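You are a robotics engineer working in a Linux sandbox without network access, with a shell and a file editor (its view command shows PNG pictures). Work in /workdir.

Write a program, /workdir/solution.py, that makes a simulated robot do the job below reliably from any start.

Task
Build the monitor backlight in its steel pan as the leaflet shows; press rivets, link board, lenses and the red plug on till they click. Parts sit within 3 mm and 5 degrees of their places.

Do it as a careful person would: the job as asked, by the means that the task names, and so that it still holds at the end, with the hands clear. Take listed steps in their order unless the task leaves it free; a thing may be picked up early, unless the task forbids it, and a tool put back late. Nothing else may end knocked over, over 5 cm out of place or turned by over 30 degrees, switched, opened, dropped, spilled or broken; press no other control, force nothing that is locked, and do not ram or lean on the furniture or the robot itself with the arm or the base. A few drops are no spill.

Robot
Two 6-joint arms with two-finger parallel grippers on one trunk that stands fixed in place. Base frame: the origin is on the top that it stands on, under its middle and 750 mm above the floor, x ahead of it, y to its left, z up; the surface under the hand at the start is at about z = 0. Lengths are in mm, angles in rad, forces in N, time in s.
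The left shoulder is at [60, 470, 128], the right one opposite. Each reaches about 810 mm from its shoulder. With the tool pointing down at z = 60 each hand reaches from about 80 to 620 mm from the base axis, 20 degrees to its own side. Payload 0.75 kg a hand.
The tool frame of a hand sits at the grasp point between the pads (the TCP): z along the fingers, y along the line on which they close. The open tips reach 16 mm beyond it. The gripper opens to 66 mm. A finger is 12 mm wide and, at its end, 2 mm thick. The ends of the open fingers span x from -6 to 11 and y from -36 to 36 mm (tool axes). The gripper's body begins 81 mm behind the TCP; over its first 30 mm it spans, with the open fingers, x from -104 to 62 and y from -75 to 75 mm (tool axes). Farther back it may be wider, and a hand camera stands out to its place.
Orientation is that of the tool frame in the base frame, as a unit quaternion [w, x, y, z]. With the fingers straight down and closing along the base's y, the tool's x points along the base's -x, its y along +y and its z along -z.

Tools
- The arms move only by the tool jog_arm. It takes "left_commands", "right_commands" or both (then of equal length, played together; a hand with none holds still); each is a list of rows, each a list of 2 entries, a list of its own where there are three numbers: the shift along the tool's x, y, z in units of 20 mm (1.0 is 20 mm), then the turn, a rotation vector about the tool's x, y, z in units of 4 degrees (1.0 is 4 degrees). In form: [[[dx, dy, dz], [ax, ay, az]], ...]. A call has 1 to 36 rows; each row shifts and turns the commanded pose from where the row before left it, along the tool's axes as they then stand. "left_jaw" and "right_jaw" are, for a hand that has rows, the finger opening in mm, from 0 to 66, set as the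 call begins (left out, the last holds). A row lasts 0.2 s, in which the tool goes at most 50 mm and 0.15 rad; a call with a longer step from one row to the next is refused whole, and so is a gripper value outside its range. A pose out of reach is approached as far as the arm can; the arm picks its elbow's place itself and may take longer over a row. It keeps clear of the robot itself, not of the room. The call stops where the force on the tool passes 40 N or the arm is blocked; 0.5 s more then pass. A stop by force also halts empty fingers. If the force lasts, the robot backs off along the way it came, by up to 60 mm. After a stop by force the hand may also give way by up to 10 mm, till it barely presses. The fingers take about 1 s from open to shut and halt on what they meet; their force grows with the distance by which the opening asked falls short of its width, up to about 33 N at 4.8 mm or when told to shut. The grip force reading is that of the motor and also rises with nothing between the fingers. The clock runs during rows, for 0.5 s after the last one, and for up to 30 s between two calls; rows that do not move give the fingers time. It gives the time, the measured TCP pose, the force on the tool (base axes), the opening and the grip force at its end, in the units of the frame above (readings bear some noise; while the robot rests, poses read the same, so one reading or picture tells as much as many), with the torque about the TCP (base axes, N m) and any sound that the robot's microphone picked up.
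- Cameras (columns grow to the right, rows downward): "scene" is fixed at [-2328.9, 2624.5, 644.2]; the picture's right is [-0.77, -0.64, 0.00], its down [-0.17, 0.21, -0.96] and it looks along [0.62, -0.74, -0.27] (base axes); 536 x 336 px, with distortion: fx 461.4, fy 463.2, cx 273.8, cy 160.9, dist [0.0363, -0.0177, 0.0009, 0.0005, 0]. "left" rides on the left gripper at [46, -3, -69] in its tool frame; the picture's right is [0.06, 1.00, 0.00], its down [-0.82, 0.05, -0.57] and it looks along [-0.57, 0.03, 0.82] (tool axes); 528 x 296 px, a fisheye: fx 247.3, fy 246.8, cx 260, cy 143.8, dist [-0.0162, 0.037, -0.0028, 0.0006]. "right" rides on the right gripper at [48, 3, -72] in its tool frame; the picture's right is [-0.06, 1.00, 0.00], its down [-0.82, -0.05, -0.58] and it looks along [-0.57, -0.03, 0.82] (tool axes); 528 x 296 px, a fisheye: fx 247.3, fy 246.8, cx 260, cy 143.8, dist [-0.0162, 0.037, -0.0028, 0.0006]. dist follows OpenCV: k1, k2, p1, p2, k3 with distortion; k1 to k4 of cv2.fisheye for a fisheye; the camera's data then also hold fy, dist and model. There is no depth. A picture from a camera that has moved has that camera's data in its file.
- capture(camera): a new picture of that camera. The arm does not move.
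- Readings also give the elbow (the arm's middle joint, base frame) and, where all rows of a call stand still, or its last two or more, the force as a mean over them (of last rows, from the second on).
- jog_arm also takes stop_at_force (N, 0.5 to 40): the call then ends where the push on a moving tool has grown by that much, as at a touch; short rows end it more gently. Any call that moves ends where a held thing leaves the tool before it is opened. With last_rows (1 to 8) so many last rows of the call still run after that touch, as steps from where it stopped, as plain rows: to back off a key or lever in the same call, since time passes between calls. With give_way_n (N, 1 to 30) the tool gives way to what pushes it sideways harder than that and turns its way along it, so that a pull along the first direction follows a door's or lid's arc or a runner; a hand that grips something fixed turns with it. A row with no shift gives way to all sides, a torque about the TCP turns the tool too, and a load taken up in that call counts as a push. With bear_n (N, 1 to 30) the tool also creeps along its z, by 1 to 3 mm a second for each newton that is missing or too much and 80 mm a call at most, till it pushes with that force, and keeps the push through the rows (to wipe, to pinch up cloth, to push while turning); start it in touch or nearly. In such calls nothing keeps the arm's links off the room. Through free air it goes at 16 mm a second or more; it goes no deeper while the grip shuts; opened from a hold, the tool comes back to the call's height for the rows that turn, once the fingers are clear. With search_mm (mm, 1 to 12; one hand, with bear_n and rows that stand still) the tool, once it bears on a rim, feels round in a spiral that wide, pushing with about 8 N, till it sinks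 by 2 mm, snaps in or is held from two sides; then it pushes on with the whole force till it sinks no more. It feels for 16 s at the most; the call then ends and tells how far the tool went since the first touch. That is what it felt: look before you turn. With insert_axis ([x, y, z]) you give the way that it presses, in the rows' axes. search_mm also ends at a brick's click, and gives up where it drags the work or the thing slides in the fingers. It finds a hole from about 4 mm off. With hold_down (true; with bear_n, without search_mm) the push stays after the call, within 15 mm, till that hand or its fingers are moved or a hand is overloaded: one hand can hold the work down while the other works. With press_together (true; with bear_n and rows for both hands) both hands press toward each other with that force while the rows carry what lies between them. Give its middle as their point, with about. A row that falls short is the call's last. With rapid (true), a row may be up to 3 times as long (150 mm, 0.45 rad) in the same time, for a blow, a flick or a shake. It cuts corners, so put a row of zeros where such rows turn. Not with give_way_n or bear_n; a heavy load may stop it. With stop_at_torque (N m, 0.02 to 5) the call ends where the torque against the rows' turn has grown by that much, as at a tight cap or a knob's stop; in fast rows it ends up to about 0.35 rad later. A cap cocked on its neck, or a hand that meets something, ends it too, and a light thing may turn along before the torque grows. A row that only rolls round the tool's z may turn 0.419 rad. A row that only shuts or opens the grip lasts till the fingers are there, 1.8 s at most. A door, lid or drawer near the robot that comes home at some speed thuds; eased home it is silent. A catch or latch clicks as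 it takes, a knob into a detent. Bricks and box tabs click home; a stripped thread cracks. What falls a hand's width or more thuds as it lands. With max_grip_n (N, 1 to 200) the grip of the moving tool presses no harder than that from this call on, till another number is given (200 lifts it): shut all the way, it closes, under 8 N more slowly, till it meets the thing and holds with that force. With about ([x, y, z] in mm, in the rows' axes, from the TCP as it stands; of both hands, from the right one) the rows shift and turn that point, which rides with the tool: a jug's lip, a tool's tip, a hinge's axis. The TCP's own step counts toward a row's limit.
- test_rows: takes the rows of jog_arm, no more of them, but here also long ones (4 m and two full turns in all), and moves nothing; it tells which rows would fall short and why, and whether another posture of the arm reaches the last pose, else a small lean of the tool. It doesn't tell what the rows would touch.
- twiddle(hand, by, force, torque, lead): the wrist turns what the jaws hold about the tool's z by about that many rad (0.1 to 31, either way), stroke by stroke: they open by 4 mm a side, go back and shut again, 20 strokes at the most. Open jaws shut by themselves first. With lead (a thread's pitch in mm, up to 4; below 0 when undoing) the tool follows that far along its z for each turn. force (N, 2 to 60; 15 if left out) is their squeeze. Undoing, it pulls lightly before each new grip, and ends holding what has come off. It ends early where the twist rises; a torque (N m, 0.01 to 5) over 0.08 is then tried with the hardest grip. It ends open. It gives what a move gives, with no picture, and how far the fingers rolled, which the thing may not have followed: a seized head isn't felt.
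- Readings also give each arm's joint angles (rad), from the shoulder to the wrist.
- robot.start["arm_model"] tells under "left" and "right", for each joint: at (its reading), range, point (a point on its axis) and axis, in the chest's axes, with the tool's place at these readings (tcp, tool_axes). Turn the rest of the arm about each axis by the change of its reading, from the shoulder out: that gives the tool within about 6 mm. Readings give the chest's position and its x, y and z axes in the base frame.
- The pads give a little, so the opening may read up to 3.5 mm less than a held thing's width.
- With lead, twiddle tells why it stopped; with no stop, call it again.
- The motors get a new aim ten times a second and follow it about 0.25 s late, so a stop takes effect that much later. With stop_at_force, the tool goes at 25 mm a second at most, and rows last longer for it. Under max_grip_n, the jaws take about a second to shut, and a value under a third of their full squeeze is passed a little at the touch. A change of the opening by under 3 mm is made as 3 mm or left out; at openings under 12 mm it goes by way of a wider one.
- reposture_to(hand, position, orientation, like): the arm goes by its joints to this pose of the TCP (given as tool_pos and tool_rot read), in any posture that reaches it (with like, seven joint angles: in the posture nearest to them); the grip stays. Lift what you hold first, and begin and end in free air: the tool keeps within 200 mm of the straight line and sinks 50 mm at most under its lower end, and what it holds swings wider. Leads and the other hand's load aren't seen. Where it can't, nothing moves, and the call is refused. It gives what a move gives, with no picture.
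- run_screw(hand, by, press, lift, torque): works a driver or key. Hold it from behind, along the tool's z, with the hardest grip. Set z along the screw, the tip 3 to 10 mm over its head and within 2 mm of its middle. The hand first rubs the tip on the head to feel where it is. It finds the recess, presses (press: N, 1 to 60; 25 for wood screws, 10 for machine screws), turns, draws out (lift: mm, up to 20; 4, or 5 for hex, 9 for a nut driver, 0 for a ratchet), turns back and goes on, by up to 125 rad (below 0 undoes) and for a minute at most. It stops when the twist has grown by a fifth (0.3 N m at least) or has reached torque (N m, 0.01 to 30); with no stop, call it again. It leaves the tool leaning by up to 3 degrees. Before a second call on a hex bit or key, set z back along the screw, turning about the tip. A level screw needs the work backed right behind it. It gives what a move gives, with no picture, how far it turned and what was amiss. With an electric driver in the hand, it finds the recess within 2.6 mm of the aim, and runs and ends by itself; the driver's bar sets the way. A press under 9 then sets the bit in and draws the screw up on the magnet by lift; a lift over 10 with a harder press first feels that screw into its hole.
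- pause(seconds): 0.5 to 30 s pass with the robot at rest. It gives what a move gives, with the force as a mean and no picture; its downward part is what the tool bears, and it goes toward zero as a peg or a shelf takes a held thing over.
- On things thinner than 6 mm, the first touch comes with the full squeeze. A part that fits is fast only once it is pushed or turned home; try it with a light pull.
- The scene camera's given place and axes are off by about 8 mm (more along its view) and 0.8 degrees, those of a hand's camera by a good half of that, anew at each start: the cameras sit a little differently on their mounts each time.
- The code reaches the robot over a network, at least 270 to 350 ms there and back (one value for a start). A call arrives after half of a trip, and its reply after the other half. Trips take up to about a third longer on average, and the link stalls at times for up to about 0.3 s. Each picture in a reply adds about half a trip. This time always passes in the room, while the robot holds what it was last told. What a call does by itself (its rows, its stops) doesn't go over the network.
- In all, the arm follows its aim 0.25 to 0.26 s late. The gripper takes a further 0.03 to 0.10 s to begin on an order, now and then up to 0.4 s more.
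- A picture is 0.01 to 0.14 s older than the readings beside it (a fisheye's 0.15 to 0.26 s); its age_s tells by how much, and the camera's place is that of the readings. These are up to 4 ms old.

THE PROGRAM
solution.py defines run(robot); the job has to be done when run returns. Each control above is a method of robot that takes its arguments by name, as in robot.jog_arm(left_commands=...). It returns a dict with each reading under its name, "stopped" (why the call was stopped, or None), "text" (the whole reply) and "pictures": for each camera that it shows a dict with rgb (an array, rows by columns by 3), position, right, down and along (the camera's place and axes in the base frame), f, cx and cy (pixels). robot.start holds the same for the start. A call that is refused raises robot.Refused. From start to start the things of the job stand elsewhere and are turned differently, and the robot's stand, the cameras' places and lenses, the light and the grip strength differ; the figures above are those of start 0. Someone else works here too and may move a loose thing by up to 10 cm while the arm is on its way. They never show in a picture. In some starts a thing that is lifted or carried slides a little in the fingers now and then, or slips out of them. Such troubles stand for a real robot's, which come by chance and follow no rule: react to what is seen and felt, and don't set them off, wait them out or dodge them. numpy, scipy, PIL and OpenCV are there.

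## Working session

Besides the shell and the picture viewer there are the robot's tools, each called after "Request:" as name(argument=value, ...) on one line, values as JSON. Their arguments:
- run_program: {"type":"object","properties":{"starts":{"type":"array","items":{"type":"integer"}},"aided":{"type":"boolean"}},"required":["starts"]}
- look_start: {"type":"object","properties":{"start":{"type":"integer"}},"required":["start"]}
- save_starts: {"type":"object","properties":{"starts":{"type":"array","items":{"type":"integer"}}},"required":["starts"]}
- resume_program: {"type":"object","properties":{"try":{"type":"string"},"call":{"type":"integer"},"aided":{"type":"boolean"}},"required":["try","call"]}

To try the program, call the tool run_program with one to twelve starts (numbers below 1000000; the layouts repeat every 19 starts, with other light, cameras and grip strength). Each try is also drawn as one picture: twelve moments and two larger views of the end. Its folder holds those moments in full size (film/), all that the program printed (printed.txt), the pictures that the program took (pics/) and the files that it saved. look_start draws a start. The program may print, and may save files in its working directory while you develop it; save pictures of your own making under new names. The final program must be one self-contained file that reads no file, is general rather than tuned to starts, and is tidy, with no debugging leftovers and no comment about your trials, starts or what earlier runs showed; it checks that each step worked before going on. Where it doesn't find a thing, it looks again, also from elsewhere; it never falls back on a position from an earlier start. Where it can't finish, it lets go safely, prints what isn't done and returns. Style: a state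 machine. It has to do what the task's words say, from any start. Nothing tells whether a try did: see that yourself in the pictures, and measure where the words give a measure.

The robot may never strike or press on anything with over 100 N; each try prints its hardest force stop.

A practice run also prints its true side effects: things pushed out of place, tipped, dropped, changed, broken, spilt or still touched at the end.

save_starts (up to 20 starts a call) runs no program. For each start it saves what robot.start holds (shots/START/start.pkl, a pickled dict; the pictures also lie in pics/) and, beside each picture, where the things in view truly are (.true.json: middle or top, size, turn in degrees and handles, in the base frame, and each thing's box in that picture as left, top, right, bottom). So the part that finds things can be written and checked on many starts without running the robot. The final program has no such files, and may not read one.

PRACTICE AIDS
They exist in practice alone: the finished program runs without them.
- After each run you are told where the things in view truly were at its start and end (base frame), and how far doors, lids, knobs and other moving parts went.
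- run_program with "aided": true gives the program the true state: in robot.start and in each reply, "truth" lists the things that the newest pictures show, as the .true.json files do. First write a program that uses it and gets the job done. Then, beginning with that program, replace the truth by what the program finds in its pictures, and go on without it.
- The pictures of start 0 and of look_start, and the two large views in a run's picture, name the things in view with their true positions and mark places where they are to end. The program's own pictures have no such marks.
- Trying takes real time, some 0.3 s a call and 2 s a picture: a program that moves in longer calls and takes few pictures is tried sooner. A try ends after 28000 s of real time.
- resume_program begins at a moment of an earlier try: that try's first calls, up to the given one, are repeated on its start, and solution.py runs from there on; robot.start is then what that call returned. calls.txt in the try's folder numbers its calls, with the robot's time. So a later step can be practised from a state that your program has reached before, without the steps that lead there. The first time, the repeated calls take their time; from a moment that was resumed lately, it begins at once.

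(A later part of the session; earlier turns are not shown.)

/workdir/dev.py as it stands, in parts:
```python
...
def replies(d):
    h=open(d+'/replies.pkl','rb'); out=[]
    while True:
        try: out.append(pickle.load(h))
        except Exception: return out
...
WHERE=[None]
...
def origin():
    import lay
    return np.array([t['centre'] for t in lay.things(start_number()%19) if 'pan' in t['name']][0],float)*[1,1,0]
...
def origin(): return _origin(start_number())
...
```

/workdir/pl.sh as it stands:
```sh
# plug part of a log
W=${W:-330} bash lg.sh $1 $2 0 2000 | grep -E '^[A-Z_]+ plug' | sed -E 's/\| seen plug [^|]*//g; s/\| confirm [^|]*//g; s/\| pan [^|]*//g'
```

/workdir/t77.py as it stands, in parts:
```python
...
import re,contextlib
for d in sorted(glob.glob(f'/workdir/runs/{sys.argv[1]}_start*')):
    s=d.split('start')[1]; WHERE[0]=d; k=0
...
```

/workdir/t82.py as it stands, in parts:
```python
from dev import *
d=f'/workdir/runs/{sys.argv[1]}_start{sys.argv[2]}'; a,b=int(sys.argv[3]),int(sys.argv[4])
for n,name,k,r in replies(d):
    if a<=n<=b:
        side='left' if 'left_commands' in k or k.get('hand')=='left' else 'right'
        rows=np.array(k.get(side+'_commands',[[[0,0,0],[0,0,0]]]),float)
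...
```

Request:
run_program(starts=[152,163,164,150,155,147,151,149,157,154,159,161], aided=true)

```text
start 152: the program ran to its end; ended at 1303 s after 705 calls; force stops 0; side effects: none; picture: runs/034_start152/film.png
truly, at the start (base frame, mm): white light bar middle [378.0, 180.0, 19.0], turned 0.0 degrees; white light bar middle [378.0, 245.0, 19.0], turned 0.0 degrees; round lens middle [474.0, 29.0, 12.0], turned 139.0 degrees; round lens middle [411.0, -237.0, 12.0], turned 120.0 degrees; round lens middle [395.0, -331.0, 9.0], turned 1.0 degrees; black push rivet middle [428.0, -146.0, 13.0], turned -64.0 degrees; round lens middle [518.0, -159.0, 12.0], turned 158.0 degrees; round lens middle [481.0, -331.0, 9.0], turned 111.0 degrees; round lens middle [544.0, -315.0, 9.0], turned 24.0 degrees; black push rivet middle [358.0, -255.0, 17.0], turned -90.0 degrees; green link board middle [296.0, -285.0, 15.0], turned 90.0 degrees; red power plug middle [430.0, 135.0, 13.0], turned -62.0 degrees; steel backlight pan middle [378.0, -5.0, 17.0], turned -90.0 degrees; black kit board middle [378.0, -5.0, 8.0], turned -90.0 degrees; red power lead middle [438.0, 109.0, 29.0]; leaflet middle [646.0, -5.0, 133.0], turned -90.0 degrees
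truly, at the end (base frame, mm): white light bar middle [344.0, -5.0, 19.0], turned -90.0 degrees; white light bar middle [412.0, -5.0, 19.0], turned -90.0 degrees; round lens middle [412.0, 41.0, 23.0], turned 161.0 degrees; round lens middle [344.0, 41.0, 23.0], turned 163.0 degrees; round lens middle [344.0, -11.0, 23.0], turned 168.0 degrees; black push rivet middle [344.0, -92.0, 19.0], turned -5.0 degrees; round lens middle [412.0, -11.0, 23.0], turned -170.0 degrees; round lens middle [344.0, -63.0, 23.0], turned -113.0 degrees; round lens middle [412.0, -63.0, 23.0], turned 21.0 degrees; black push rivet middle [412.0, -92.0, 19.0], turned -71.0 degrees; green link board middle [377.0, 88.0, 27.0], turned -90.0 degrees; red power plug middle [377.0, 88.0, 38.0], turned 90.0 degrees; yellow cloth middle [404.0, 422.0, 22.0], its own corners [[294.0, 391.0, 1.0], [417.0, 385.0, 1.0], [448.0, 503.0, 1.0], [375.0, 368.0, 22.0]], 18% lying open; red power lead middle [392.0, 87.0, 41.0]; coils carton middle [308.0, 434.0, -194.0], turned -91.0 degrees; black kit board middle [378.0, -5.0, 8.0], turned -90.0 degrees
truly, parts that move: spares box lid flap turns from 90 (shut) to 0 (open) degrees: 0 at the start, 0 to 0 on the way, 0 at the end; spares box lid turns from 90 (shut) to 0 (open) degrees: -0 at the start, -0 to -0 on the way, -0 at the end
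S B:igafuci B:igafuci R:igafuc R:igLigafucPc K:igafuc L:igafuc L:igafuc L:igafuc L:igafuc L:igafucPc L:igafucPc P:igLigigigigLigafucA. | 12/12 cpu 161 real 2288

start 163: the program ran to its end; ended at 1227 s after 685 calls; force stops 0; side effects: none; picture: runs/034_start163/film.png
truly, at the start (base frame, mm): white light bar middle [328.0, 180.0, 19.0], turned 0.0 degrees; white light bar middle [328.0, 245.0, 19.0], turned 0.0 degrees; round lens middle [454.0, -183.0, 12.0], turned 44.0 degrees; round lens middle [379.0, -308.0, 12.0], turned -54.0 degrees; round lens middle [454.0, -285.0, 12.0], turned -63.0 degrees; black push rivet middle [437.0, 43.0, 13.0], turned -59.0 degrees; round lens middle [391.0, -211.0, 12.0], turned -126.0 degrees; round lens middle [497.0, -327.0, 5.0], turned 125.0 degrees; round lens middle [343.0, -273.0, 12.0], turned 28.0 degrees; black push rivet middle [271.0, -261.0, 13.0], turned 14.0 degrees; green link board middle [231.0, -336.0, 12.0], turned 135.0 degrees; red power plug middle [383.0, 134.0, 13.0], turned 105.0 degrees; steel backlight pan middle [328.0, -5.0, 17.0], turned -90.0 degrees; red power lead middle [423.0, 87.0, 16.0]; black kit board middle [328.0, -5.0, 8.0], turned -90.0 degrees; leaflet middle [596.0, -5.0, 133.0], turned -90.0 degrees
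truly, at the end (base frame, mm): white light bar middle [361.0, -4.0, 19.0], turned -90.0 degrees; white light bar middle [293.0, -5.0, 19.0], turned -90.0 degrees; round lens middle [361.0, 42.0, 23.0], turned 37.0 degrees; round lens middle [294.0, 41.0, 23.0], turned -13.0 degrees; black push rivet middle [293.0, -93.0, 19.0], turned -153.0 degrees; round lens middle [361.0, -10.0, 23.0], turned -110.0 degrees; round lens middle [293.0, -63.0, 23.0], turned -168.0 degrees; round lens middle [293.0, -11.0, 23.0], turned 62.0 degrees; green link board middle [328.0, 87.0, 27.0], turned -90.0 degrees; red power plug middle [328.0, 87.0, 39.0], turned -90.0 degrees; yellow cloth middle [354.0, 422.0, 22.0], its own corners [[244.0, 391.0, 1.0], [368.0, 385.0, 1.0], [398.0, 502.0, 1.0], [325.0, 368.0, 22.0]], 18% lying open; red power lead middle [375.0, 79.0, 40.0]; coils carton middle [258.0, 434.0, -194.0], turned -91.0 degrees; steel backlight pan middle [327.0, -5.0, 17.0], turned -90.0 degrees; black kit board middle [328.0, -5.0, 8.0], turned -90.0 degrees; sockets carton middle [378.0, 434.0, -196.0], turned -95.0 degrees
truly, parts that move: spares box lid turns from 90 (shut) to 0 (open) degrees: -0 at the start, -0 to -0 on the way, -0 at the end; spares box lid flap turns from 90 (shut) to 0 (open) degrees: 0 at the start, 0 to 0 on the way, 0 at the end
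S B:igafuci B:igafuci R:igafu~u~u~u~uafucPc R:igLigafuc K:igafuc L:igafuc L:igafuc L:igafuc L:igafuc L:igafuc L:igafuc P:igLigaf------uafucA. | 12/12 cpu 121 real 2298

start 164: the program ran to its end; ended at 1091 s after 580 calls; force stops 0; side effects: none; picture: runs/034_start164/film.png
truly, at the start (base frame, mm): white light bar middle [328.0, 230.0, 19.0], turned 0.0 degrees; white light bar middle [328.0, 295.0, 19.0], turned 0.0 degrees; round lens middle [341.0, -138.0, 12.0], turned 15.0 degrees; round lens middle [396.0, -217.0, 12.0], turned -44.0 degrees; round lens middle [471.0, -188.0, 12.0], turned -128.0 degrees; black push rivet middle [438.0, -137.0, 13.0], turned -39.0 degrees; round lens middle [294.0, -125.0, 12.0], turned 23.0 degrees; round lens middle [341.0, -189.0, 12.0], turned 167.0 degrees; round lens middle [354.0, -242.0, 12.0], turned -57.0 degrees; black push rivet middle [271.0, -156.0, 13.0], turned 42.0 degrees; green link board middle [309.0, -318.0, 8.0], turned -140.0 degrees; red power plug middle [467.0, 31.0, 13.0], turned 81.0 degrees; steel backlight pan middle [328.0, 45.0, 17.0], turned -90.0 degrees; black kit board middle [328.0, 45.0, 8.0], turned -90.0 degrees; red power lead middle [416.0, 60.0, 17.0]; leaflet middle [596.0, 45.0, 133.0], turned -90.0 degrees
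truly, at the end (base frame, mm): white light bar middle [362.0, 45.0, 19.0], turned -90.0 degrees; white light bar middle [294.0, 45.0, 19.0], turned -90.0 degrees; round lens middle [294.0, 91.0, 23.0], turned 29.0 degrees; round lens middle [294.0, -13.0, 23.0], turned -121.0 degrees; black push rivet middle [293.0, -43.0, 19.0], turned 151.0 degrees; round lens middle [362.0, 91.0, 23.0], turned 88.0 degrees; round lens middle [294.0, 39.0, 23.0], turned 173.0 degrees; round lens middle [362.0, 39.0, 23.0], turned -9.0 degrees; green link board middle [328.0, 137.0, 27.0], turned -90.0 degrees; red power plug middle [328.0, 137.0, 38.0], turned -90.0 degrees; yellow cloth middle [354.0, 472.0, 22.0], its own corners [[244.0, 441.0, 1.0], [368.0, 435.0, 1.0], [398.0, 552.0, 1.0], [325.0, 418.0, 22.0]], 18% lying open; red power lead middle [379.0, 127.0, 34.0]; steel backlight pan middle [328.0, 45.0, 17.0], turned -90.0 degrees; black kit board middle [328.0, 45.0, 8.0], turned -90.0 degrees; coils carton middle [258.0, 484.0, -194.0], turned -91.0 degrees; sockets carton middle [378.0, 484.0, -196.0], turned -95.0 degrees
S B:igafuci B:igafuci R:igafuc R:igafuc K:igigafuc L:igafuc L:igafuc L:igafuc L:igafuc L:igafuc L:igafuc P:igLigafucARA. | 12/12 stopped in row 26 (left hand@563 {'stops so far': 1}@564 {'stops so far': 1}@565 {'stops so far': 1}@566 {'stops so far': 1}@567 {'stops so far': 1}@569 {'stops so far': 1}@570 {'stops so far': 1}@571 {'stops so far': 1}@573 {'stops so far': 1}@575 {'stops so far': 1}@577 {'stops so far': 1}@579 {'stops so far': 1}@580 cpu 115 real 1839

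start 150: the program ran to its end; ended at 1343 s after 750 calls; force stops 0; side effects: none; picture: runs/034_start150/film.png
truly, at the start (base frame, mm): white light bar middle [378.0, 230.0, 19.0], turned 0.0 degrees; white light bar middle [378.0, 295.0, 19.0], turned 0.0 degrees; round lens middle [520.0, -82.0, 12.0], turned 180.0 degrees; round lens middle [412.0, -280.0, 9.0], turned -177.0 degrees; round lens middle [499.0, -273.0, 12.0], turned 50.0 degrees; black push rivet middle [519.0, 9.0, 13.0], turned 24.0 degrees; round lens middle [484.0, -88.0, 12.0], turned 61.0 degrees; round lens middle [532.0, -237.0, 12.0], turned -106.0 degrees; round lens middle [388.0, -225.0, 12.0], turned 36.0 degrees; black push rivet middle [338.0, -257.0, 13.0], turned -25.0 degrees; green link board middle [288.0, -180.0, 15.0], turned 0.0 degrees; red power plug middle [376.0, 98.0, 16.0], turned -74.0 degrees; steel backlight pan middle [378.0, 45.0, 17.0], turned -90.0 degrees; red power lead middle [414.0, 81.0, 18.0]; black kit board middle [378.0, 45.0, 8.0], turned -90.0 degrees; leaflet middle [650.0, 67.0, 133.0], turned -91.0 degrees
truly, at the end (base frame, mm): white light bar middle [411.0, 45.0, 19.0], turned -90.0 degrees; white light bar middle [344.0, 45.0, 19.0], turned -90.0 degrees; round lens middle [344.0, -13.0, 23.0], turned -8.0 degrees; round lens middle [344.0, 39.0, 23.0], turned 91.0 degrees; black push rivet middle [411.0, -43.0, 19.0], turned 82.0 degrees; round lens middle [411.0, 39.0, 23.0], turned 82.0 degrees; round lens middle [412.0, -13.0, 23.0], turned -38.0 degrees; black push rivet middle [343.0, -43.0, 19.0], turned -88.0 degrees; yellow cloth middle [404.0, 472.0, 22.0], its own corners [[294.0, 441.0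, 1.0], [417.0, 435.0, 1.0], [448.0, 553.0, 1.0], [375.0, 418.0, 22.0]], 18% lying open; steel backlight pan middle [377.0, 45.0, 17.0], turned -90.0 degrees; black kit board middle [378.0, 45.0, 8.0], turned -90.0 degrees; bezel clips carton middle [688.0, 395.0, 21.0], turned -96.0 degrees; feet carton middle [688.0, -385.0, 25.0], turned -83.0 degrees
S P:igLi B:igafuci B:igafuci R:iS R:igafucPcigafu~uafuc R:igLigafuc K:igafuc L:igafuc L:igafuc L:igafuc L:igafuc L:igafuc L:igafuc P:igaf-ucA. | 12/12 cpu 133 real 2278

start 155: the program ran to its end; ended at 1302 s after 718 calls; force stops 0; side effects: none; picture: runs/034_start155/film.png
truly, at the start (base frame, mm): white light bar middle [278.0, 180.0, 19.0], turned 0.0 degrees; white light bar middle [278.0, 245.0, 19.0], turned 0.0 degrees; round lens middle [266.0, -162.0, 12.0], turned -116.0 degrees; round lens middle [432.0, -334.0, 5.0], turned -144.0 degrees; round lens middle [410.0, -292.0, 12.0], turned -54.0 degrees; black push rivet middle [409.0, 79.0, 13.0], turned -54.0 degrees; round lens middle [305.0, -158.0, 12.0], turned 61.0 degrees; round lens middle [424.0, -236.0, 12.0], turned -62.0 degrees; round lens middle [308.0, -242.0, 12.0], turned -15.0 degrees; black push rivet middle [236.0, -383.0, 6.0], turned 86.0 degrees; green link board middle [190.0, -288.0, 15.0], turned 163.0 degrees; red power plug middle [272.0, 54.0, 16.0], turned 6.0 degrees; red power lead middle [329.0, 68.0, 37.0]; steel backlight pan middle [278.0, -5.0, 17.0], turned -90.0 degrees; black kit board middle [278.0, -5.0, 8.0], turned -90.0 degrees; leaflet middle [546.0, -5.0, 133.0], turned -90.0 degrees
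truly, at the end (base frame, mm): white light bar middle [312.0, -5.0, 19.0], turned -90.0 degrees; white light bar middle [244.0, -5.0, 19.0], turned -90.0 degrees; round lens middle [244.0, 41.0, 23.0], turned -95.0 degrees; round lens middle [244.0, -63.0, 23.0], turned -178.0 degrees; round lens middle [312.0, -11.0, 23.0], turned -23.0 degrees; black push rivet middle [244.0, -93.0, 19.0], turned 82.0 degrees; round lens middle [312.0, 41.0, 23.0], turned 68.0 degrees; round lens middle [312.0, -63.0, 23.0], turned -49.0 degrees; round lens middle [244.0, -11.0, 23.0], turned -6.0 degrees; black push rivet middle [312.0, -93.0, 19.0], turned -12.0 degrees; green link board middle [278.0, 87.0, 27.0], turned -90.0 degrees; red power plug middle [278.0, 87.0, 38.0], turned -90.0 degrees; yellow cloth middle [304.0, 422.0, 22.0], its own corners [[194.0, 391.0, 1.0], [318.0, 385.0, 1.0], [348.0, 502.0, 1.0], [275.0, 368.0, 22.0]], 18% lying open; red power lead middle [345.0, 73.0, 43.0]; bezel clips carton middle [588.0, 345.0, 21.0], turned -96.0 degrees; hinges carton middle [578.0, 465.0, 26.0], turned -93.0 degrees
S P:igLi B:igafuci B:igafuci R:igaf------uc R:igLigafuc K:igafuc L:igafuc L:igafuc L:igafuc L:igafuc L:igafuc L:igafuc P:igLigLigafucA. | 12/12 cpu 142 real 2214

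start 147: the program ran to its end; ended at 1099 s after 591 calls; force stops 0; side effects: none; picture: runs/034_start147/film.png
truly, at the start (base frame, mm): white light bar middle [328.0, 230.0, 19.0], turned 0.0 degrees; white light bar middle [328.0, 295.0, 19.0], turned 0.0 degrees; round lens middle [426.0, 49.0, 12.0], turned 166.0 degrees; round lens middle [516.0, -187.0, 5.0], turned 77.0 degrees; round lens middle [416.0, -192.0, 12.0], turned 83.0 degrees; black push rivet middle [361.0, -97.0, 13.0], turned -67.0 degrees; round lens middle [368.0, -143.0, 12.0], turned 87.0 degrees; round lens middle [435.0, -253.0, 12.0], turned -32.0 degrees; round lens middle [339.0, -265.0, 12.0], turned -126.0 degrees; black push rivet middle [280.0, -178.0, 13.0], turned 90.0 degrees; green link board middle [244.0, -285.0, 13.0], turned -32.0 degrees; red power plug middle [322.0, 103.0, 16.0], turned 12.0 degrees; red power lead middle [378.0, 120.0, 37.0]; steel backlight pan middle [328.0, 45.0, 17.0], turned -90.0 degrees; black kit board middle [328.0, 45.0, 8.0], turned -90.0 degrees; leaflet middle [596.0, 45.0, 133.0], turned -90.0 degrees
truly, at the end (base frame, mm): white light bar middle [362.0, 45.0, 19.0], turned -90.0 degrees; white light bar middle [294.0, 45.0, 19.0], turned -90.0 degrees; round lens middle [362.0, -13.0, 23.0], turned 127.0 degrees; round lens middle [362.0, 91.0, 23.0], turned 66.0 degrees; round lens middle [294.0, 91.0, 23.0], turned 111.0 degrees; round lens middle [294.0, 39.0, 23.0], turned -10.0 degrees; round lens middle [362.0, 39.0, 23.0], turned -62.0 degrees; black push rivet middle [361.0, -44.0, 19.0], turned -60.0 degrees; green link board middle [328.0, 136.0, 27.0], turned 90.0 degrees; red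 power plug middle [328.0, 136.0, 38.0], turned -89.0 degrees; yellow cloth middle [354.0, 472.0, 22.0], its own corners [[244.0, 441.0, 1.0], [368.0, 435.0, 1.0], [398.0, 552.0, 1.0], [325.0, 418.0, 22.0]], 18% lying open; red power lead middle [391.0, 113.0, 45.0]; steel backlight pan middle [327.0, 44.0, 17.0], turned -90.0 degrees; black kit board middle [328.0, 45.0, 8.0], turned -90.0 degrees; coils carton middle [258.0, 484.0, -194.0], turned -91.0 degrees; sockets carton middle [378.0, 484.0, -196.0], turned -95.0 degrees
truly, parts that move: spares box lid turns from 90 (shut) to 0 (open) degrees: -0 at the start, -0 to -0 on the way, -0 at the end; spares box lid flap turns from 90 (shut) to 0 (open) degrees: 0 at the start, 0 to 0 on the way, 0 at the end; spares box right lid wing turns from 90 (shut) to 0 (open) degrees: 0 at the start, 0 to 0 on the way, 0 at the end
S P:igLi B:igafuci B:igafuci R:igafuc R:igLigafuc K:igafuc L:igafuc L:igafuc L:igafuc L:igafuc L:igafuc L:igLigafuc P:igaf-ucA. | 12/12 cpu 123 real 1870

start 151: the program ran to its end; ended at 1130 s after 577 calls; force stops 0; side effects: none; picture: runs/034_start151/film.png
truly, at the start (base frame, mm): white light bar middle [328.0, 230.0, 19.0], turned 0.0 degrees; white light bar middle [328.0, 295.0, 19.0], turned 0.0 degrees; round lens middle [462.0, 90.0, 12.0], turned -1.0 degrees; round lens middle [434.0, -281.0, 9.0], turned 150.0 degrees; round lens middle [479.0, -267.0, 12.0], turned -57.0 degrees; black push rivet middle [455.0, 15.0, 13.0], turned -61.0 degrees; round lens middle [323.0, 185.0, 12.0], turned 135.0 degrees; round lens middle [434.0, -208.0, 12.0], turned -139.0 degrees; round lens middle [481.0, -230.0, 12.0], turned 33.0 degrees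; black push rivet middle [291.0, -183.0, 13.0], turned -33.0 degrees; green link board middle [289.0, -266.0, 15.0], turned -1.0 degrees; red power plug middle [440.0, 122.0, 13.0], turned -49.0 degrees; steel backlight pan middle [328.0, 45.0, 17.0], turned -90.0 degrees; black kit board middle [328.0, 45.0, 8.0], turned -90.0 degrees; red power lead middle [431.0, 150.0, 14.0]; leaflet middle [596.0, 45.0, 133.0], turned -90.0 degrees
truly, at the end (base frame, mm): white light bar middle [294.0, 46.0, 19.0], turned -90.0 degrees; white light bar middle [363.0, 46.0, 19.0], turned -90.0 degrees; round lens middle [294.0, 92.0, 23.0], turned 10.0 degrees; round lens middle [363.0, 92.0, 23.0], turned 178.0 degrees; round lens middle [363.0, 40.0, 23.0], turned 50.0 degrees; green link board middle [329.0, 138.0, 27.0], turned -90.0 degrees; red power plug middle [329.0, 138.0, 39.0], turned -93.0 degrees; yellow cloth middle [354.0, 472.0, 22.0], its own corners [[244.0, 441.0, 1.0], [368.0, 435.0, 1.0], [398.0, 552.0, 1.0], [325.0, 418.0, 22.0]], 18% lying open; red power lead middle [383.0, 137.0, 44.0]; steel backlight pan middle [329.0, 46.0, 17.0], turned -90.0 degrees; black kit board middle [328.0, 45.0, 8.0], turned -90.0 degrees; coils carton middle [258.0, 484.0, -194.0], turned -91.0 degrees; feet carton middle [638.0, -385.0, 25.0], turned -83.0 degrees; sockets carton middle [378.0, 484.0, -196.0], turned -95.0 degrees; ribbons carton middle [618.0, -505.0, 25.0], turned -88.0 degrees; bezel clips carton middle [638.0, 395.0, 21.0], turned -96.0 degrees
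S B:igafuci B:igafuci R:igLigafuc R:iS R:igafuc K:igafuc L:igafuc L:igafuc L:igafuc L:igafuc L:igafuc L:igafuc P:igLigaf-ucA. | 12/12 cpu 124 real 1942

start 149: the program ran to its end; ended at 1360 s after 762 calls; force stops 0; side effects: none; picture: runs/034_start149/film.png
truly, at the start (base frame, mm): white light bar middle [328.0, 230.0, 19.0], turned 0.0 degrees; white light bar middle [328.0, 295.0, 19.0], turned 0.0 degrees; round lens middle [455.0, 84.0, 12.0], turned 102.0 degrees; round lens middle [365.0, -281.0, 9.0], turned 22.0 degrees; round lens middle [482.0, -241.0, 12.0], turned 169.0 degrees; black push rivet middle [423.0, -57.0, 13.0], turned -9.0 degrees; round lens middle [421.0, 69.0, 12.0], turned 95.0 degrees; round lens middle [399.0, -239.0, 12.0], turned -72.0 degrees; round lens middle [467.0, -207.0, 12.0], turned -84.0 degrees; black push rivet middle [321.0, -350.0, 6.0], turned -44.0 degrees; green link board middle [257.0, -168.0, 15.0], turned -155.0 degrees; red power plug middle [443.0, 121.0, 13.0], turned 26.0 degrees; red power lead middle [414.0, 138.0, 23.0]; steel backlight pan middle [328.0, 45.0, 17.0], turned -90.0 degrees; black kit board middle [328.0, 45.0, 8.0], turned -90.0 degrees; leaflet middle [596.0, 45.0, 133.0], turned -90.0 degrees
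truly, at the end (base frame, mm): white light bar middle [362.0, 45.0, 19.0], turned -90.0 degrees; white light bar middle [294.0, 45.0, 19.0], turned -90.0 degrees; round lens middle [362.0, 91.0, 23.0], turned -121.0 degrees; round lens middle [294.0, 91.0, 23.0], turned -164.0 degrees; black push rivet middle [293.0, -43.0, 19.0], turned -158.0 degrees; round lens middle [294.0, -13.0, 23.0], turned 44.0 degrees; round lens middle [362.0, 39.0, 23.0], turned -88.0 degrees; round lens middle [294.0, 39.0, 23.0], turned -57.0 degrees; green link board middle [328.0, 137.0, 27.0], turned 89.0 degrees; red power plug middle [328.0, 137.0, 38.0], turned -91.0 degrees; yellow cloth middle [354.0, 472.0, 22.0], its own corners [[244.0, 441.0, 1.0], [368.0, 435.0, 1.0], [398.0, 552.0, 1.0], [325.0, 418.0, 22.0]], 18% lying open; red power lead middle [391.0, 139.0, 38.0]; steel backlight pan middle [328.0, 45.0, 17.0], turned -90.0 degrees; black kit board middle [328.0, 45.0, 8.0], turned -90.0 degrees; coils carton middle [258.0, 484.0, -194.0], turned -91.0 degrees; bezel clips carton middle [638.0, 395.0, 21.0], turned -96.0 degrees
S B:igafuci B:igafuci R:igafuc R:igafuc K:igafuc L:igafuc L:igafucPc L:igafuc L:igafuc L:igaf-ucPc L:igafuc P:igafuaf--ucAigaaaaaLigaf-----ucPcA. | 12/12 pop@609 cpu 119 real 2505

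start 157: the program ran to its end; ended at 993 s after 534 calls; force stops 0; side effects: none; picture: runs/034_start157/film.png
truly, at the start (base frame, mm): white light bar middle [278.0, 180.0, 19.0], turned 0.0 degrees; white light bar middle [278.0, 245.0, 19.0], turned 0.0 degrees; round lens middle [410.0, -182.0, 12.0], turned 70.0 degrees; round lens middle [444.0, -237.0, 9.0], turned -84.0 degrees; round lens middle [319.0, -315.0, 12.0], turned 89.0 degrees; black push rivet middle [290.0, -162.0, 13.0], turned -2.0 degrees; round lens middle [387.0, -74.0, 12.0], turned 69.0 degrees; round lens middle [395.0, -331.0, 9.0], turned -69.0 degrees; round lens middle [428.0, -288.0, 12.0], turned -167.0 degrees; black push rivet middle [226.0, -217.0, 13.0], turned -43.0 degrees; green link board middle [195.0, -352.0, 8.0], turned 92.0 degrees; red power plug middle [409.0, 108.0, 13.0], turned -1.0 degrees; red power lead middle [364.0, 110.0, 13.0]; steel backlight pan middle [278.0, -5.0, 17.0], turned -90.0 degrees; black kit board middle [278.0, -5.0, 8.0], turned -90.0 degrees; leaflet middle [546.0, -5.0, 133.0], turned -90.0 degrees
truly, at the end (base frame, mm): white light bar middle [312.0, -6.0, 19.0], turned -90.0 degrees; white light bar middle [244.0, -6.0, 19.0], turned -90.0 degrees; round lens middle [244.0, -12.0, 23.0], turned 93.0 degrees; round lens middle [243.0, -64.0, 23.0], turned -160.0 degrees; round lens middle [312.0, -12.0, 23.0], turned 124.0 degrees; black push rivet middle [312.0, -93.0, 19.0], turned 76.0 degrees; round lens middle [244.0, 40.0, 23.0], turned 54.0 degrees; round lens middle [312.0, -64.0, 23.0], turned 77.0 degrees; round lens middle [312.0, 40.0, 23.0], turned -128.0 degrees; black push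 rivet middle [244.0, -93.0, 19.0], turned -41.0 degrees; green link board middle [278.0, 87.0, 27.0], turned -90.0 degrees; red power plug middle [278.0, 87.0, 38.0], turned -89.0 degrees; yellow cloth middle [304.0, 422.0, 22.0], its own corners [[194.0, 391.0, 1.0], [318.0, 385.0, 1.0], [348.0, 502.0, 1.0], [275.0, 368.0, 22.0]], 18% lying open; red power lead middle [325.0, 93.0, 34.0]; bezel clips carton middle [588.0, 345.0, 21.0], turned -96.0 degrees; hinges carton middle [578.0, 465.0, 26.0], turned -93.0 degrees
S B:igafuci B:igaRiigafuci R:iS R:igafuc R:igafucPc K:igafuc L:igafuc L:igafuc L:igafuc L:igafuc L:igafuc L:igafuc P:igafucA. | 12/12 stopped in row 5 (left hand)@92 cpu 116 real 1708

start 154: the program ran to its end; ended at 1230 s after 662 calls; force stops 0; side effects: none; picture: runs/034_start154/film.png
truly, at the start (base frame, mm): white light bar middle [328.0, 230.0, 19.0], turned 0.0 degrees; white light bar middle [328.0, 295.0, 19.0], turned 0.0 degrees; round lens middle [283.0, -107.0, 12.0], turned -58.0 degrees; round lens middle [337.0, -213.0, 12.0], turned 119.0 degrees; round lens middle [371.0, -222.0, 12.0], turned -83.0 degrees; black push rivet middle [330.0, -118.0, 13.0], turned 18.0 degrees; round lens middle [470.0, -165.0, 12.0], turned -115.0 degrees; round lens middle [429.0, -230.0, 12.0], turned 85.0 degrees; round lens middle [478.0, -235.0, 12.0], turned -53.0 degrees; black push rivet middle [281.0, -330.0, 6.0], turned -146.0 degrees; green link board middle [246.0, -247.0, 15.0], turned -73.0 degrees; red power plug middle [421.0, 182.0, 13.0], turned 131.0 degrees; steel backlight pan middle [328.0, 45.0, 17.0], turned -90.0 degrees; black kit board middle [328.0, 45.0, 8.0], turned -90.0 degrees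; red power lead middle [425.0, 123.0, 16.0]; leaflet middle [596.0, 45.0, 133.0], turned -90.0 degrees
truly, at the end (base frame, mm): white light bar middle [361.0, 46.0, 19.0], turned -90.0 degrees; white light bar middle [293.0, 46.0, 19.0], turned -90.0 degrees; round lens middle [361.0, 92.0, 23.0], turned -42.0 degrees; round lens middle [293.0, 40.0, 23.0], turned -48.0 degrees; round lens middle [293.0, 92.0, 23.0], turned -90.0 degrees; round lens middle [361.0, 40.0, 23.0], turned 65.0 degrees; round lens middle [293.0, -12.0, 23.0], turned -38.0 degrees; black push rivet middle [294.0, -42.0, 19.0], turned 5.0 degrees; green link board middle [328.0, 138.0, 27.0], turned 90.0 degrees; red power plug middle [328.0, 138.0, 39.0], turned -92.0 degrees; yellow cloth middle [354.0, 472.0, 22.0], its own corners [[244.0, 441.0, 1.0], [367.0, 435.0, 1.0], [398.0, 553.0, 1.0], [325.0, 418.0, 22.0]], 18% lying open; red power lead middle [379.0, 130.0, 46.0]; steel backlight pan middle [328.0, 46.0, 17.0], turned -90.0 degrees; black kit board middle [328.0, 45.0, 8.0], turned -90.0 degrees; coils carton middle [258.0, 484.0, -194.0], turned -91.0 degrees; sockets carton middle [378.0, 484.0, -196.0], turned -95.0 degrees
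truly, parts that move: spares box lid turns from 90 (shut) to 0 (open) degrees: -0 at the start, -0 to -0 on the way, -0 at the end; spares box lid flap turns from 90 (shut) to 0 (open) degrees: 0 at the start, 0 to 0 on the way, 0 at the end
S B:igafuci B:igafuci R:igafu~uc R:igiS R:igLigafuc K:igafuc L:igafuc L:igafuc L:igafucPc L:igafuc L:igafuc L:igafuc P:igLigafucA. | 12/12 cpu 124 real 2058

start 159: the program ran to its end; ended at 1358 s after 742 calls; force stops 0; side effects: none; picture: runs/034_start159/film.png
truly, at the start (base frame, mm): white light bar middle [328.0, 230.0, 19.0], turned 0.0 degrees; white light bar middle [328.0, 295.0, 19.0], turned 0.0 degrees; round lens middle [429.0, -91.0, 12.0], turned 40.0 degrees; round lens middle [351.0, -282.0, 9.0], turned 153.0 degrees; round lens middle [422.0, -252.0, 12.0], turned 85.0 degrees; black push rivet middle [476.0, -99.0, 13.0], turned 36.0 degrees; round lens middle [417.0, 187.0, 12.0], turned 96.0 degrees; round lens middle [462.0, -177.0, 12.0], turned 142.0 degrees; round lens middle [345.0, -215.0, 12.0], turned -13.0 degrees; black push rivet middle [240.0, -283.0, 6.0], turned 170.0 degrees; green link board middle [238.0, -180.0, 15.0], turned 0.0 degrees; red power plug middle [429.0, 59.0, 13.0], turned 9.0 degrees; red power lead middle [430.0, 109.0, 23.0]; steel backlight pan middle [328.0, 45.0, 17.0], turned -90.0 degrees; black kit board middle [328.0, 45.0, 8.0], turned -90.0 degrees; leaflet middle [601.0, 30.0, 133.0], turned -89.0 degrees
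truly, at the end (base frame, mm): white light bar middle [362.0, 45.0, 19.0], turned -90.0 degrees; white light bar middle [294.0, 45.0, 19.0], turned -90.0 degrees; round lens middle [294.0, 91.0, 23.0], turned 56.0 degrees; round lens middle [294.0, -13.0, 23.0], turned -59.0 degrees; round lens middle [294.0, 39.0, 23.0], turned 113.0 degrees; round lens middle [362.0, 91.0, 23.0], turned 67.0 degrees; round lens middle [362.0, -13.0, 23.0], turned 161.0 degrees; round lens middle [362.0, 39.0, 23.0], turned 43.0 degrees; black push rivet middle [294.0, -43.0, 19.0], turned -23.0 degrees; green link board middle [328.0, 137.0, 27.0], turned -90.0 degrees; red power plug middle [327.0, 138.0, 38.0], turned -88.0 degrees; yellow cloth middle [354.0, 472.0, 22.0], its own corners [[244.0, 441.0, 1.0], [368.0, 435.0, 1.0], [398.0, 552.0, 1.0], [325.0, 418.0, 22.0]], 18% lying open; red power lead middle [392.0, 122.0, 44.0]; steel backlight pan middle [328.0, 45.0, 17.0], turned -90.0 degrees; black kit board middle [328.0, 45.0, 8.0], turned -90.0 degrees; coils carton middle [258.0, 484.0, -194.0], turned -91.0 degrees
S B:igafuci B:igafuci R:igiS R:igafuc R:igLigafu~u~u~u~uaLi B:i R:igafu~u~u~u~uafucPciPc K:igafuc L:igafuc L:igaf-uc L:igafuc L:igafuc L:igafuc L:igafuc P:igafucA. | 12/12 cpu 133 real 2328

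start 161: the program ran to its end; ended at 1137 s after 608 calls; force stops 0; side effects: none; picture: runs/034_start161/film.png
truly, at the start (base frame, mm): white light bar middle [378.0, 230.0, 19.0], turned 0.0 degrees; white light bar middle [378.0, 295.0, 19.0], turned 0.0 degrees; round lens middle [484.0, -61.0, 12.0], turned 176.0 degrees; round lens middle [443.0, -232.0, 12.0], turned 148.0 degrees; round lens middle [443.0, -273.0, 12.0], turned -163.0 degrees; black push rivet middle [472.0, -21.0, 13.0], turned 48.0 degrees; round lens middle [522.0, -89.0, 12.0], turned 67.0 degrees; round lens middle [403.0, -180.0, 12.0], turned -113.0 degrees; round lens middle [516.0, -181.0, 12.0], turned -147.0 degrees; black push rivet middle [301.0, -157.0, 13.0], turned -72.0 degrees; green link board middle [320.0, -307.0, 12.0], turned 25.0 degrees; red power plug middle [485.0, 75.0, 13.0], turned -75.0 degrees; steel backlight pan middle [378.0, 45.0, 17.0], turned -90.0 degrees; black kit board middle [378.0, 45.0, 8.0], turned -90.0 degrees; red power lead middle [495.0, 119.0, 14.0]; leaflet middle [646.0, 45.0, 133.0], turned -90.0 degrees
truly, at the end (base frame, mm): white light bar middle [411.0, 44.0, 19.0], turned -90.0 degrees; white light bar middle [344.0, 44.0, 19.0], turned -90.0 degrees; round lens middle [344.0, 90.0, 23.0], turned -166.0 degrees; round lens middle [344.0, 38.0, 23.0], turned -173.0 degrees; round lens middle [344.0, -14.0, 23.0], turned -166.0 degrees; black push rivet middle [343.0, -44.0, 19.0], turned 128.0 degrees; round lens middle [411.0, 90.0, 23.0], turned 112.0 degrees; round lens middle [411.0, 38.0, 23.0], turned -135.0 degrees; black push rivet middle [411.0, -44.0, 19.0], turned 59.0 degrees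; green link board middle [377.0, 136.0, 27.0], turned -90.0 degrees; red power plug middle [377.0, 136.0, 38.0], turned -89.0 degrees; yellow cloth middle [404.0, 472.0, 22.0], its own corners [[294.0, 441.0, 1.0], [417.0, 435.0, 1.0], [448.0, 553.0, 1.0], [375.0, 418.0, 22.0]], 18% lying open; red power lead middle [435.0, 135.0, 48.0]; steel backlight pan middle [377.0, 44.0, 17.0], turned -90.0 degrees; black kit board middle [378.0, 45.0, 8.0], turned -90.0 degrees; coils carton middle [308.0, 484.0, -194.0], turned -91.0 degrees
S B:igafuci B:igafuci R:igafucigafuc R:igLigaf--uc K:igafuc L:igafuc L:igafuc L:igafuc L:igafuc L:igafuc L:igafucPc P:igafucA. | 12/12 cpu 116 real 1912
```

```bash
cd /workdir; cat lg.sh; W=420 bash pl.sh 034 152; echo; grep -n "call 563" -B6 -A3 runs/034_start164/log.txt | cut -c1-260; python3 - <<'E'
from dev import *
R=replies('/workdir/runs/034_start164')
for n,nm,k,r in R:
    if 559<=n<=566 and nm!='capture': print(n,nm,r['left_tool_pos'],r['left_wrist_force'],r['left_joint angles'],r['right_tool_pos'],len(k.get('left_commands',[])),len(k.get('right_commands',[])), r['text'][:400] if r['stopped'] else '')
E
```

```text
# lg.sh run start from to : condensed log
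awk -v a="$3" -v b="$4" '$0~a{f=1} b!=""&&$0~b{f=0} f' runs/$1_start$2/log.txt | grep -v "^CHOOSE\|    lower \|cord end\|    load (\|    tilt 0\|trial.*False\|seen .* -[0-9.]* \[" | sed -e 's/  */ /g; s/\[ /[/g; s/ \]/]/g; s/ cpu [0-9.]*//; s/ t=[0-9.]*//; s/ False$//' | awk '/^[A-Z][A-Z]/{printf "\n%s",$0;next}{printf " |%s",$0}' | cut -c1-${W:-420}; echo
INSPECT plug n=498 | cord 0 46.98 3.71 | belief [52.4 139.6 13.5] tilt 89 truth [-0.4 0.4 -0.5] 90
GRASP plug n=508 | plan left False 18.01 [41, 40] 26.8 [81.52 150.62 12.9] | at [0.09 -0.28 -0.17] | grip 16.8 17.8
LAY plug n=525 | laid [-0.29 -1.02 0.85]
INSPECT plug n=536 | cord 1 48.05 3.76 | belief [75.5 146.7 13.5] tilt 88 truth [-0.5 0.3 -0.5] 90
GRASP plug n=544 | plan right True 7.9 [38, -50] 30.8 [0.16 91.36 35.01] | at [0.29 0.11 -0.11] | grip 0.0 17.8
INSPECT plug n=564 | cord 1 47.73 3.23 | belief [80.7 149.5 13.7] tilt 86 truth [0.3 0.5 -0.7] 90
GRASP plug n=574 | plan right True 10.45 [-46, 40] 30.8 [0.16 91.36 35.01] | at [-0.4 0.29 0.54] | grip 0.0 17.8
INSPECT plug n=591 | cord 1 47.42 3.19 | belief [79. 152. 13.6] tilt 85 truth [0. -0. -0.6] 85
GRASP plug n=601 | plan right True 12.56 [-45, 40] 30.8 [0.16 91.36 35.01] | at [0.7 -0.43 0.02] | grip 0.0 17.8
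INSPECT plug n=618 | cord 0 47.58 3.07 | belief [79.3 153.8 13.7] tilt 80 truth [-0.3 0.2 0.3] 81
GRASP plug n=628 | plan left False 17.1 [10, 20] 30.8 [107.62 105.52 12.9] | at [0.81 -0.5 0.97] | grip 16.8 17.8
LAY plug n=638 | laid [-0.53 -0.27 0.56]
INSPECT plug n=650 | cord 0 21.21 22.67 | belief [105. 104.2 13.4] tilt 89 truth [-0. -0.2 -0.4] 90
GRASP plug n=658 | plan left True 7.09 [-39, 50] 30.8 [0.16 91.36 35.01] | at [-0.02 0.53 -0.5] | grip 17.1 17.8
ALIGN plug n=668 | held 0.68 [-1.27 -0.17 0.33 -0.2 1.38 0.48] | bearer 0.64 131 [-0.27 0.13 -0.] off [-0.27 0.13 -0.] | belief [3.6 92.1 49.7] tilt 2 truth [-0.6 -0.1 -1.7] 1
FIT plug n=673 | tap [0. 0.] [0.72 0.2 9.26] [0.87 -0.34 7.45]
PUSH plug n=684 | push 16 [-0.36 0.74 4.12] | [call 686] {'heard': 'snap'} | push 23 [-0.76 1.18 0.71] True
CHECK plug n=689 | belief [-0.4 92.4 38.] tilt 0 truth [-0.6 0.6 0.] 1
AUDIT plug n=689 | audit rivet 2.44 | audit rivet 2.23 | audit lens 1.39 | audit lens 1.28 | audit lens 1.44 | audit lens 1.14 | audi
FINISH plug n=703 |The backlight is built.

391-    trial [-0.17 -0.32  0.33] True
392-PUSH plug n=551 t=1026.6
393-CHECK plug n=554 t=1031.3
394-    belief [ 0.1 92.3 37.8] tilt 0 truth [-0.1 -0.3  0.2] 0 cpu 0.0
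395-CHOOSE  n=554 t=1031.3
396-AUDIT plug n=554 t=1031.3
397:   [call 563] stopped in row 26 (left hand): the arm was blocked; the commanded pose is now the measured one {'stops so far': 1, 'stopped in row 26 (left hand)': 'the arm was blocked; the commanded pose is now the measured one'}
398-Audit was interrupted: stopped in row 26 (left hand): the arm was blocked; the commanded pose is now the measured one
399-RECOVER plug n=563 t=1056.2
400-   [call 564]  {'stops so far': 1}
559 jog_arm [538.0, 136.9, 216.6] [-2.6, 2.9, 1.1] [0.942, 1.138, 0.0, 0.244, -1.408, 1.815, -2.257] [257.5, -338.3, 143.5] 34 0 
560 reposture_to [509.5, 204.6, 167.4] [20.5, -12.6, 11.9] [0.55, 1.035, 0.0, 0.073, -0.052, 2.208, -0.052] [257.5, -338.3, 143.5] 0 0 
561 jog_arm [509.7, 204.8, 167.0] [21.1, -12.7, 12.1] [0.548, 1.035, 0.0, 0.073, -0.052, 2.208, -0.051] [369.9, -76.6, 74.3] 0 12 
563 jog_arm [503.5, 201.0, 201.2] [6.9, -6.2, 3.9] [0.548, 0.963, 0.0, 0.086, -0.012, 2.203, 0.012] [370.3, -75.2, 74.6] 26 0 clock: 1056.2
left_tool_pos: [503.5, 201.0, 201.2]
left_tool_rot: [-0.051, 0.261, 0.964, 0.02]
left_wrist_force: [6.9, -6.2, 3.9]
left_torque: [-0.14, -0.35, 0.01]
left_grip_width: 65.9
left_gripper_force: 0.0
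left_joint angles: [0.548, 0.963, 0.0, 0.086, -0.012, 2.203, 0.012]
left_elbow: [298.8, 324.0, 249.9]
right_tool_pos: [370.3, -75.2, 74.6]
right_tool_rot: [-0.124, 0.736, -0.64, -0.185]
righ
564 pause [503.5, 201.0, 201.0] [7.9, -4.9, 5.5] [0.548, 0.965, 0.0, 0.086, -0.012, 2.203, 0.012] [370.4, -75.1, 74.7] 0 0 
565 jog_arm [503.2, 200.9, 208.1] [-3.0, 1.7, -5.2] [0.548, 0.93, 0.0, 0.126, -0.01, 2.18, 0.012] [370.4, -75.1, 74.7] 17 0 
566 reposture_to [272.9, 340.5, 148.4] [4.6, -1.5, 1.4] [0.546, -0.319, 0.0, 2.173, 0.0, 1.295, 0.047] [370.5, -75.0, 74.8] 0 0 
```

```bash
cd /workdir; W=420 bash pl.sh 034 149; cat > t107.py <<'E'
import sys
from dev import *
for d in sorted(glob.glob(f'/workdir/runs/{sys.argv[1]}_start*')):
    WHERE[0]=d; R=replies(d); out=[]
    for n,nm,k,r in R[-60:]:
        T=[t for t in r.get('truth') or [] if 'plug' in t['name']] if nm=='capture' else []
        if T: out.append(f"{n}:{(T[0]['centre']-origin()).astype(int)} t{T[0].get('tilt',0)} y{T[0]['yaw']}")
    print(d[-3:],*out[-2:], [l.strip() for l in open(d+'/log.txt') if 'audit plug' in l][-1:])
E
python3 t107.py 034
```

```text
INSPECT plug n=497 | cord 1 47.07 3.95 | belief [115.3 76.1 13.5] tilt 89 truth [-0.3 -0.1 -0.5] 90
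GRASP plug n=505 | plan right True 3.25 [-49, 40] 30.8 [0.07 92.3 35.] | at [-0.17 0.12 -0.42] | grip 16.8 17.8
ALIGN plug n=517 | held 0.91 [-0.25 0.03 1.62 -0.02 -1.12 -0.57] | bearer 0.8 141 [0.05 -0.01 -0.03] off [0.05 -0.01 -0.03] | belief [0.7 93.4 49.5] tilt 1 truth [-0.7 -0.4 -0.5] 1
FIT plug n=523 | tap [0. 0.] [-0.2 0.12 10.05] [-1.34 -0.23 6.49]
PUSH plug n=534 | push 16 [-0.17 -2.84 1.23] | push 23 [-0.21 -3.26 0.86] | push 30 [-0.01 -4.01 -0.12] | held 0.75 [1.55 0.55 -1.12 -0.19 1.76 0.57] | in? True [0.03 -3.49 1.86 -0.54 -0.61 0.47]
ALIGN plug n=539 | held 0.86 [0.01 -0.46 -0.27 -0.22 3.8 0.2] | bearer 0.65 148 [0.04 -0.11 0.01] off [0.06 -0.1 0.01] | belief [-0.3 92.5 55.3] tilt 4 truth [-0.7 1.5 0.7] 12
FIT plug n=545 | tap [0. 0.] [6.08 -1.19 14.07] [6.07 -0.25 14.11] | tap [0. 0.] [-2.09 0.19 15.27] [-1.03 2.82 14.09] | tap [0. 0.] [-0.22 -0.14 16.04] [0.89 0.1 12.56]
PUSH plug n=576 | push 16 [0.27 -0.14 10.72] | [call 578] {'heard': 'snap'} | push 23 [0.1 -0.89 6.62] True
CHECK plug n=581 | belief [-0.4 93.2 38.] tilt 0 truth [0.4 -1.2 8.] 4
AUDIT plug n=581 | audit rivet 2.41 | audit rivet 2.25 | audit lens -0.02
147 587:[ 0 91 38] t0 y-89.0 589:[ 0 91 38] t0 y-89.0 ['audit plug 0.85']
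149 758:[ 0 92 38] t1 y-91.0 760:[ 0 92 38] t1 y-91.0 ['audit plug 1.46']
150 746:[-1 92 38] t0 y-89.0 748:[-1 92 38] t0 y-89.0 ['audit plug 1.01']
151 573:[ 1 93 39] t5 y-93.0 575:[ 1 93 39] t5 y-93.0 ['audit plug 1.25']
152 701:[-1 93 38] t1 y90.0 703:[-1 93 38] t1 y90.0 ['audit plug 1.17']
154 658:[ 0 93 39] t4 y-92.0 660:[ 0 93 39] t4 y-92.0 ['audit plug 1.49']
155 712:[ 0 92 38] t0 y-90.0 716:[ 0 92 38] t0 y-90.0 ['audit plug 1.28']
157 528:[ 0 92 38] t1 y-89.0 532:[ 0 92 38] t1 y-89.0 ['audit plug 1.32']
159 738:[-1 93 38] t1 y-88.0 740:[-1 93 38] t1 y-88.0 ['audit plug 1.41']
161 604:[-1 91 38] t0 y-89.0 606:[-1 91 38] t0 y-89.0 ['audit plug 0.97']
163 681:[ 0 92 39] t2 y-90.0 683:[ 0 92 39] t2 y-90.0 ['audit plug 1.4']
164 576:[ 0 92 38] t0 y-90.0 578:[ 0 92 38] t0 y-90.0 ['audit plug 1.59']
```

```bash
cd /workdir; cat > t108.py <<'E'
import sys
from dev import *
d=f'/workdir/runs/{sys.argv[1]}_start{sys.argv[2]}'; a,b=int(sys.argv[3]),int(sys.argv[4]); WHERE[0]=d; last=None
for n,nm,k,r in replies(d):
    if a<=n<=b:
        s=' '.join(f"{w}{(t['centre']-origin()).astype(int)} t{t.get('tilt',0)} y{t['yaw']:.0f}" for w in sys.argv[5:] for t in r.get('truth') or [] if w in t['name'] and 'yaw' in t)
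        side='left' if k.get('left_commands') or k.get('hand')=='left' else 'right'
        if s!=last or r.get('heard'): print(n,nm[:4],side[0],(np.array(r.get(side+'_tool_pos',[0,0,0]))-origin()).round(),'w',r.get(side+'_grip_width'),s,r.get('heard') or '')
        last=s
E
for s in 151 154 163; do grep -E "^(FIT|PUSH|CHECK) plug" -A3 runs/034_start$s/log.txt | tail -12 | grep -v lower | tr '\n' ' ' | sed 's/  */ /g'; echo; done; python3 t108.py 034 151 545 580 plug link;  python3 t108.py 034 154 635 665 plug link; python3 t108.py 034 163 660 690 plug link
```

```text
FIT plug n=537 t=1059.0 -- PUSH plug n=558 t=1091.0 [call 559] {'heard': 'snap'} push 16 [-1.12 -0.46 0.8 ] True CHECK plug n=562 t=1096.9 belief [ 0.1 91.5 38.2] tilt 0 truth [-0.1 0.5 -0.2] 0 cpu 0.0 CHOOSE n=562 t=1096.9 AUDIT plug n=562 t=1096.9 
FIT plug n=633 t=1172.3 tap [0. 0.] [ 0.04 -0.21 8.78] [-0.88 -0.37 7.42] trial [-0.61 0.03 5.82] False -- PUSH plug n=639 t=1181.3 CHECK plug n=642 t=1186.0 belief [ 0.2 91.5 38. ] tilt 0 truth [-0.2 0.5 0. ] 0 cpu 0.0 CHOOSE n=642 t=1186.0 AUDIT plug n=642 t=1186.0 
 tap [0. 0.] [ 0.77 -0.12 8.1 ] [ 0.34 -0.24 6.42] -- PUSH plug n=665 t=1185.9 push 16 [-0.8 -0.45 4.92] False push 23 [-0.76 -0.69 4.72] False [call 668] {'heard': 'snap'} -- CHECK plug n=671 t=1195.3 belief [-0.4 92. 37.9] tilt 0 truth [0.4 0. 1.1] 2 cpu 0.0 CHOOSE n=671 t=1195.3 AUDIT plug n=671 t=1195.3 
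545 jog_ l [ 8. 85. 72.] w 16.8 plug[ 4 94 54] t1 y-90 link[ 0 92 27] t0 y-90 
546 repo l [ 8. 86. 72.] w 16.8 plug[ 5 94 54] t1 y-90 link[ 0 92 27] t0 y-90 
547 jog_ l [ 5. 83. 65.] w 16.8 plug[ 2 91 47] t1 y-89 link[ 0 92 27] t0 y-90 
548 jog_ l [ 5. 83. 63.] w 16.8 plug[ 1 91 45] t1 y-90 link[ 0 92 27] t0 y-90 
550 jog_ l [ 6. 86. 70.] w 16.8 plug[ 3 95 52] t1 y-90 link[ 0 92 27] t0 y-90 
551 repo l [ 6. 86. 71.] w 16.8 plug[ 3 95 53] t1 y-90 link[ 0 92 27] t0 y-90 
552 jog_ l [ 7. 86. 73.] w 16.8 plug[ 3 95 55] t1 y-90 link[ 0 92 27] t0 y-90 
553 jog_ l [ 3. 85. 65.] w 16.8 plug[ 0 93 47] t1 y-90 link[ 0 92 27] t0 y-90 
554 jog_ l [ 6. 87. 69.] w 16.8 plug[ 3 96 52] t1 y-90 link[ 0 92 27] t0 y-90 
555 repo l [ 7. 86. 72.] w 16.8 plug[ 4 95 54] t1 y-90 link[ 0 92 27] t0 y-90 
556 jog_ l [ 4. 84. 66.] w 16.8 plug[ 1 92 47] t1 y-89 link[ 0 92 27] t0 y-90 
557 jog_ l [ 3. 83. 62.] w 16.8 plug[ 0 92 44] t1 y-90 link[ 0 92 27] t0 y-90 
558 jog_ l [ 3. 83. 60.] w 16.8 plug[ 0 92 41] t1 y-89 link[ 0 92 27] t0 y-90 
559 jog_ l [ 3. 83. 56.] w 16.8 plug[-1 92 38] t1 y-89 link[ 0 92 27] t0 y-90 snap
561 jog_ l [ 3. 82. 55.] w 30.8 plug[ 0 92 38] t0 y-89 link[ 0 92 27] t0 y-90 
567 jog_ l [233.  92. 197.] w 65.8 plug[ 1 93 39] t5 y-93 link[ 1 93 27] t0 y-90 
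635 repo l [ 5. 78. 72.] w 16.6 plug[ 4 95 53] t1 y-90 link[ 0 92 27] t0 y90 
636 jog_ l [ 2. 75. 63.] w 16.6 plug[ 0 92 45] t1 y-89 link[ 0 92 27] t0 y90 
637 jog_ l [ 1. 75. 62.] w 16.6 plug[ 0 92 43] t1 y-89 link[ 0 92 27] t0 y90 
638 jog_ l [ 1. 75. 60.] w 16.6 plug[ 0 92 42] t1 y-89 link[ 0 92 27] t0 y90 
639 jog_ l [ 1. 75. 56.] w 16.6 plug[ 0 92 38] t0 y-89 link[ 0 92 27] t0 y90 snap
647 jog_ l [213.  84. 222.] w 65.9 plug[ 0 93 39] t4 y-92 link[ 0 93 27] t0 y90 
660 jog_ r [-2. 88. 69.] w 16.8 plug[-1 92 46] t1 y-90 link[-1 93 27] t0 y-90 
661 jog_ r [ 4. 84. 73.] w 16.8 plug[ 5 88 50] t0 y-91 link[-1 93 27] t0 y-90 
662 repo r [ 5. 85. 73.] w 16.8 plug[ 5 89 50] t0 y-91 link[-1 93 27] t0 y-90 
663 jog_ r [-0. 88. 70.] w 16.8 plug[ 1 93 46] t1 y-90 link[-1 93 27] t0 y-90 
664 jog_ r [-1. 88. 68.] w 16.8 plug[ 0 93 45] t1 y-90 link[-1 93 27] t0 y-90 
665 jog_ r [-2. 88. 66.] w 16.8 plug[-1 92 43] t1 y-90 link[-1 93 27] t0 y-90 
666 jog_ r [-2. 88. 66.] w 16.8 plug[-1 92 43] t1 y-90 link[-1 92 27] t0 y-90 
668 jog_ r [-2. 86. 60.] w 16.8 plug[-1 92 38] t7 y-90 link[-1 92 27] t0 y-90 snap
669 jog_ r [-2. 86. 60.] w 16.8 plug[-1 91 38] t6 y-90 link[-1 92 27] t0 y-90 
670 jog_ r [-7. 89. 61.] w 30.6 plug[ 0 92 39] t4 y-90 link[ 0 92 27] t0 y-90 
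671 jog_ r [-8. 80. 96.] w 30.8 plug[ 0 92 39] t2 y-90 link[ 0 92 27] t0 y-90 
```

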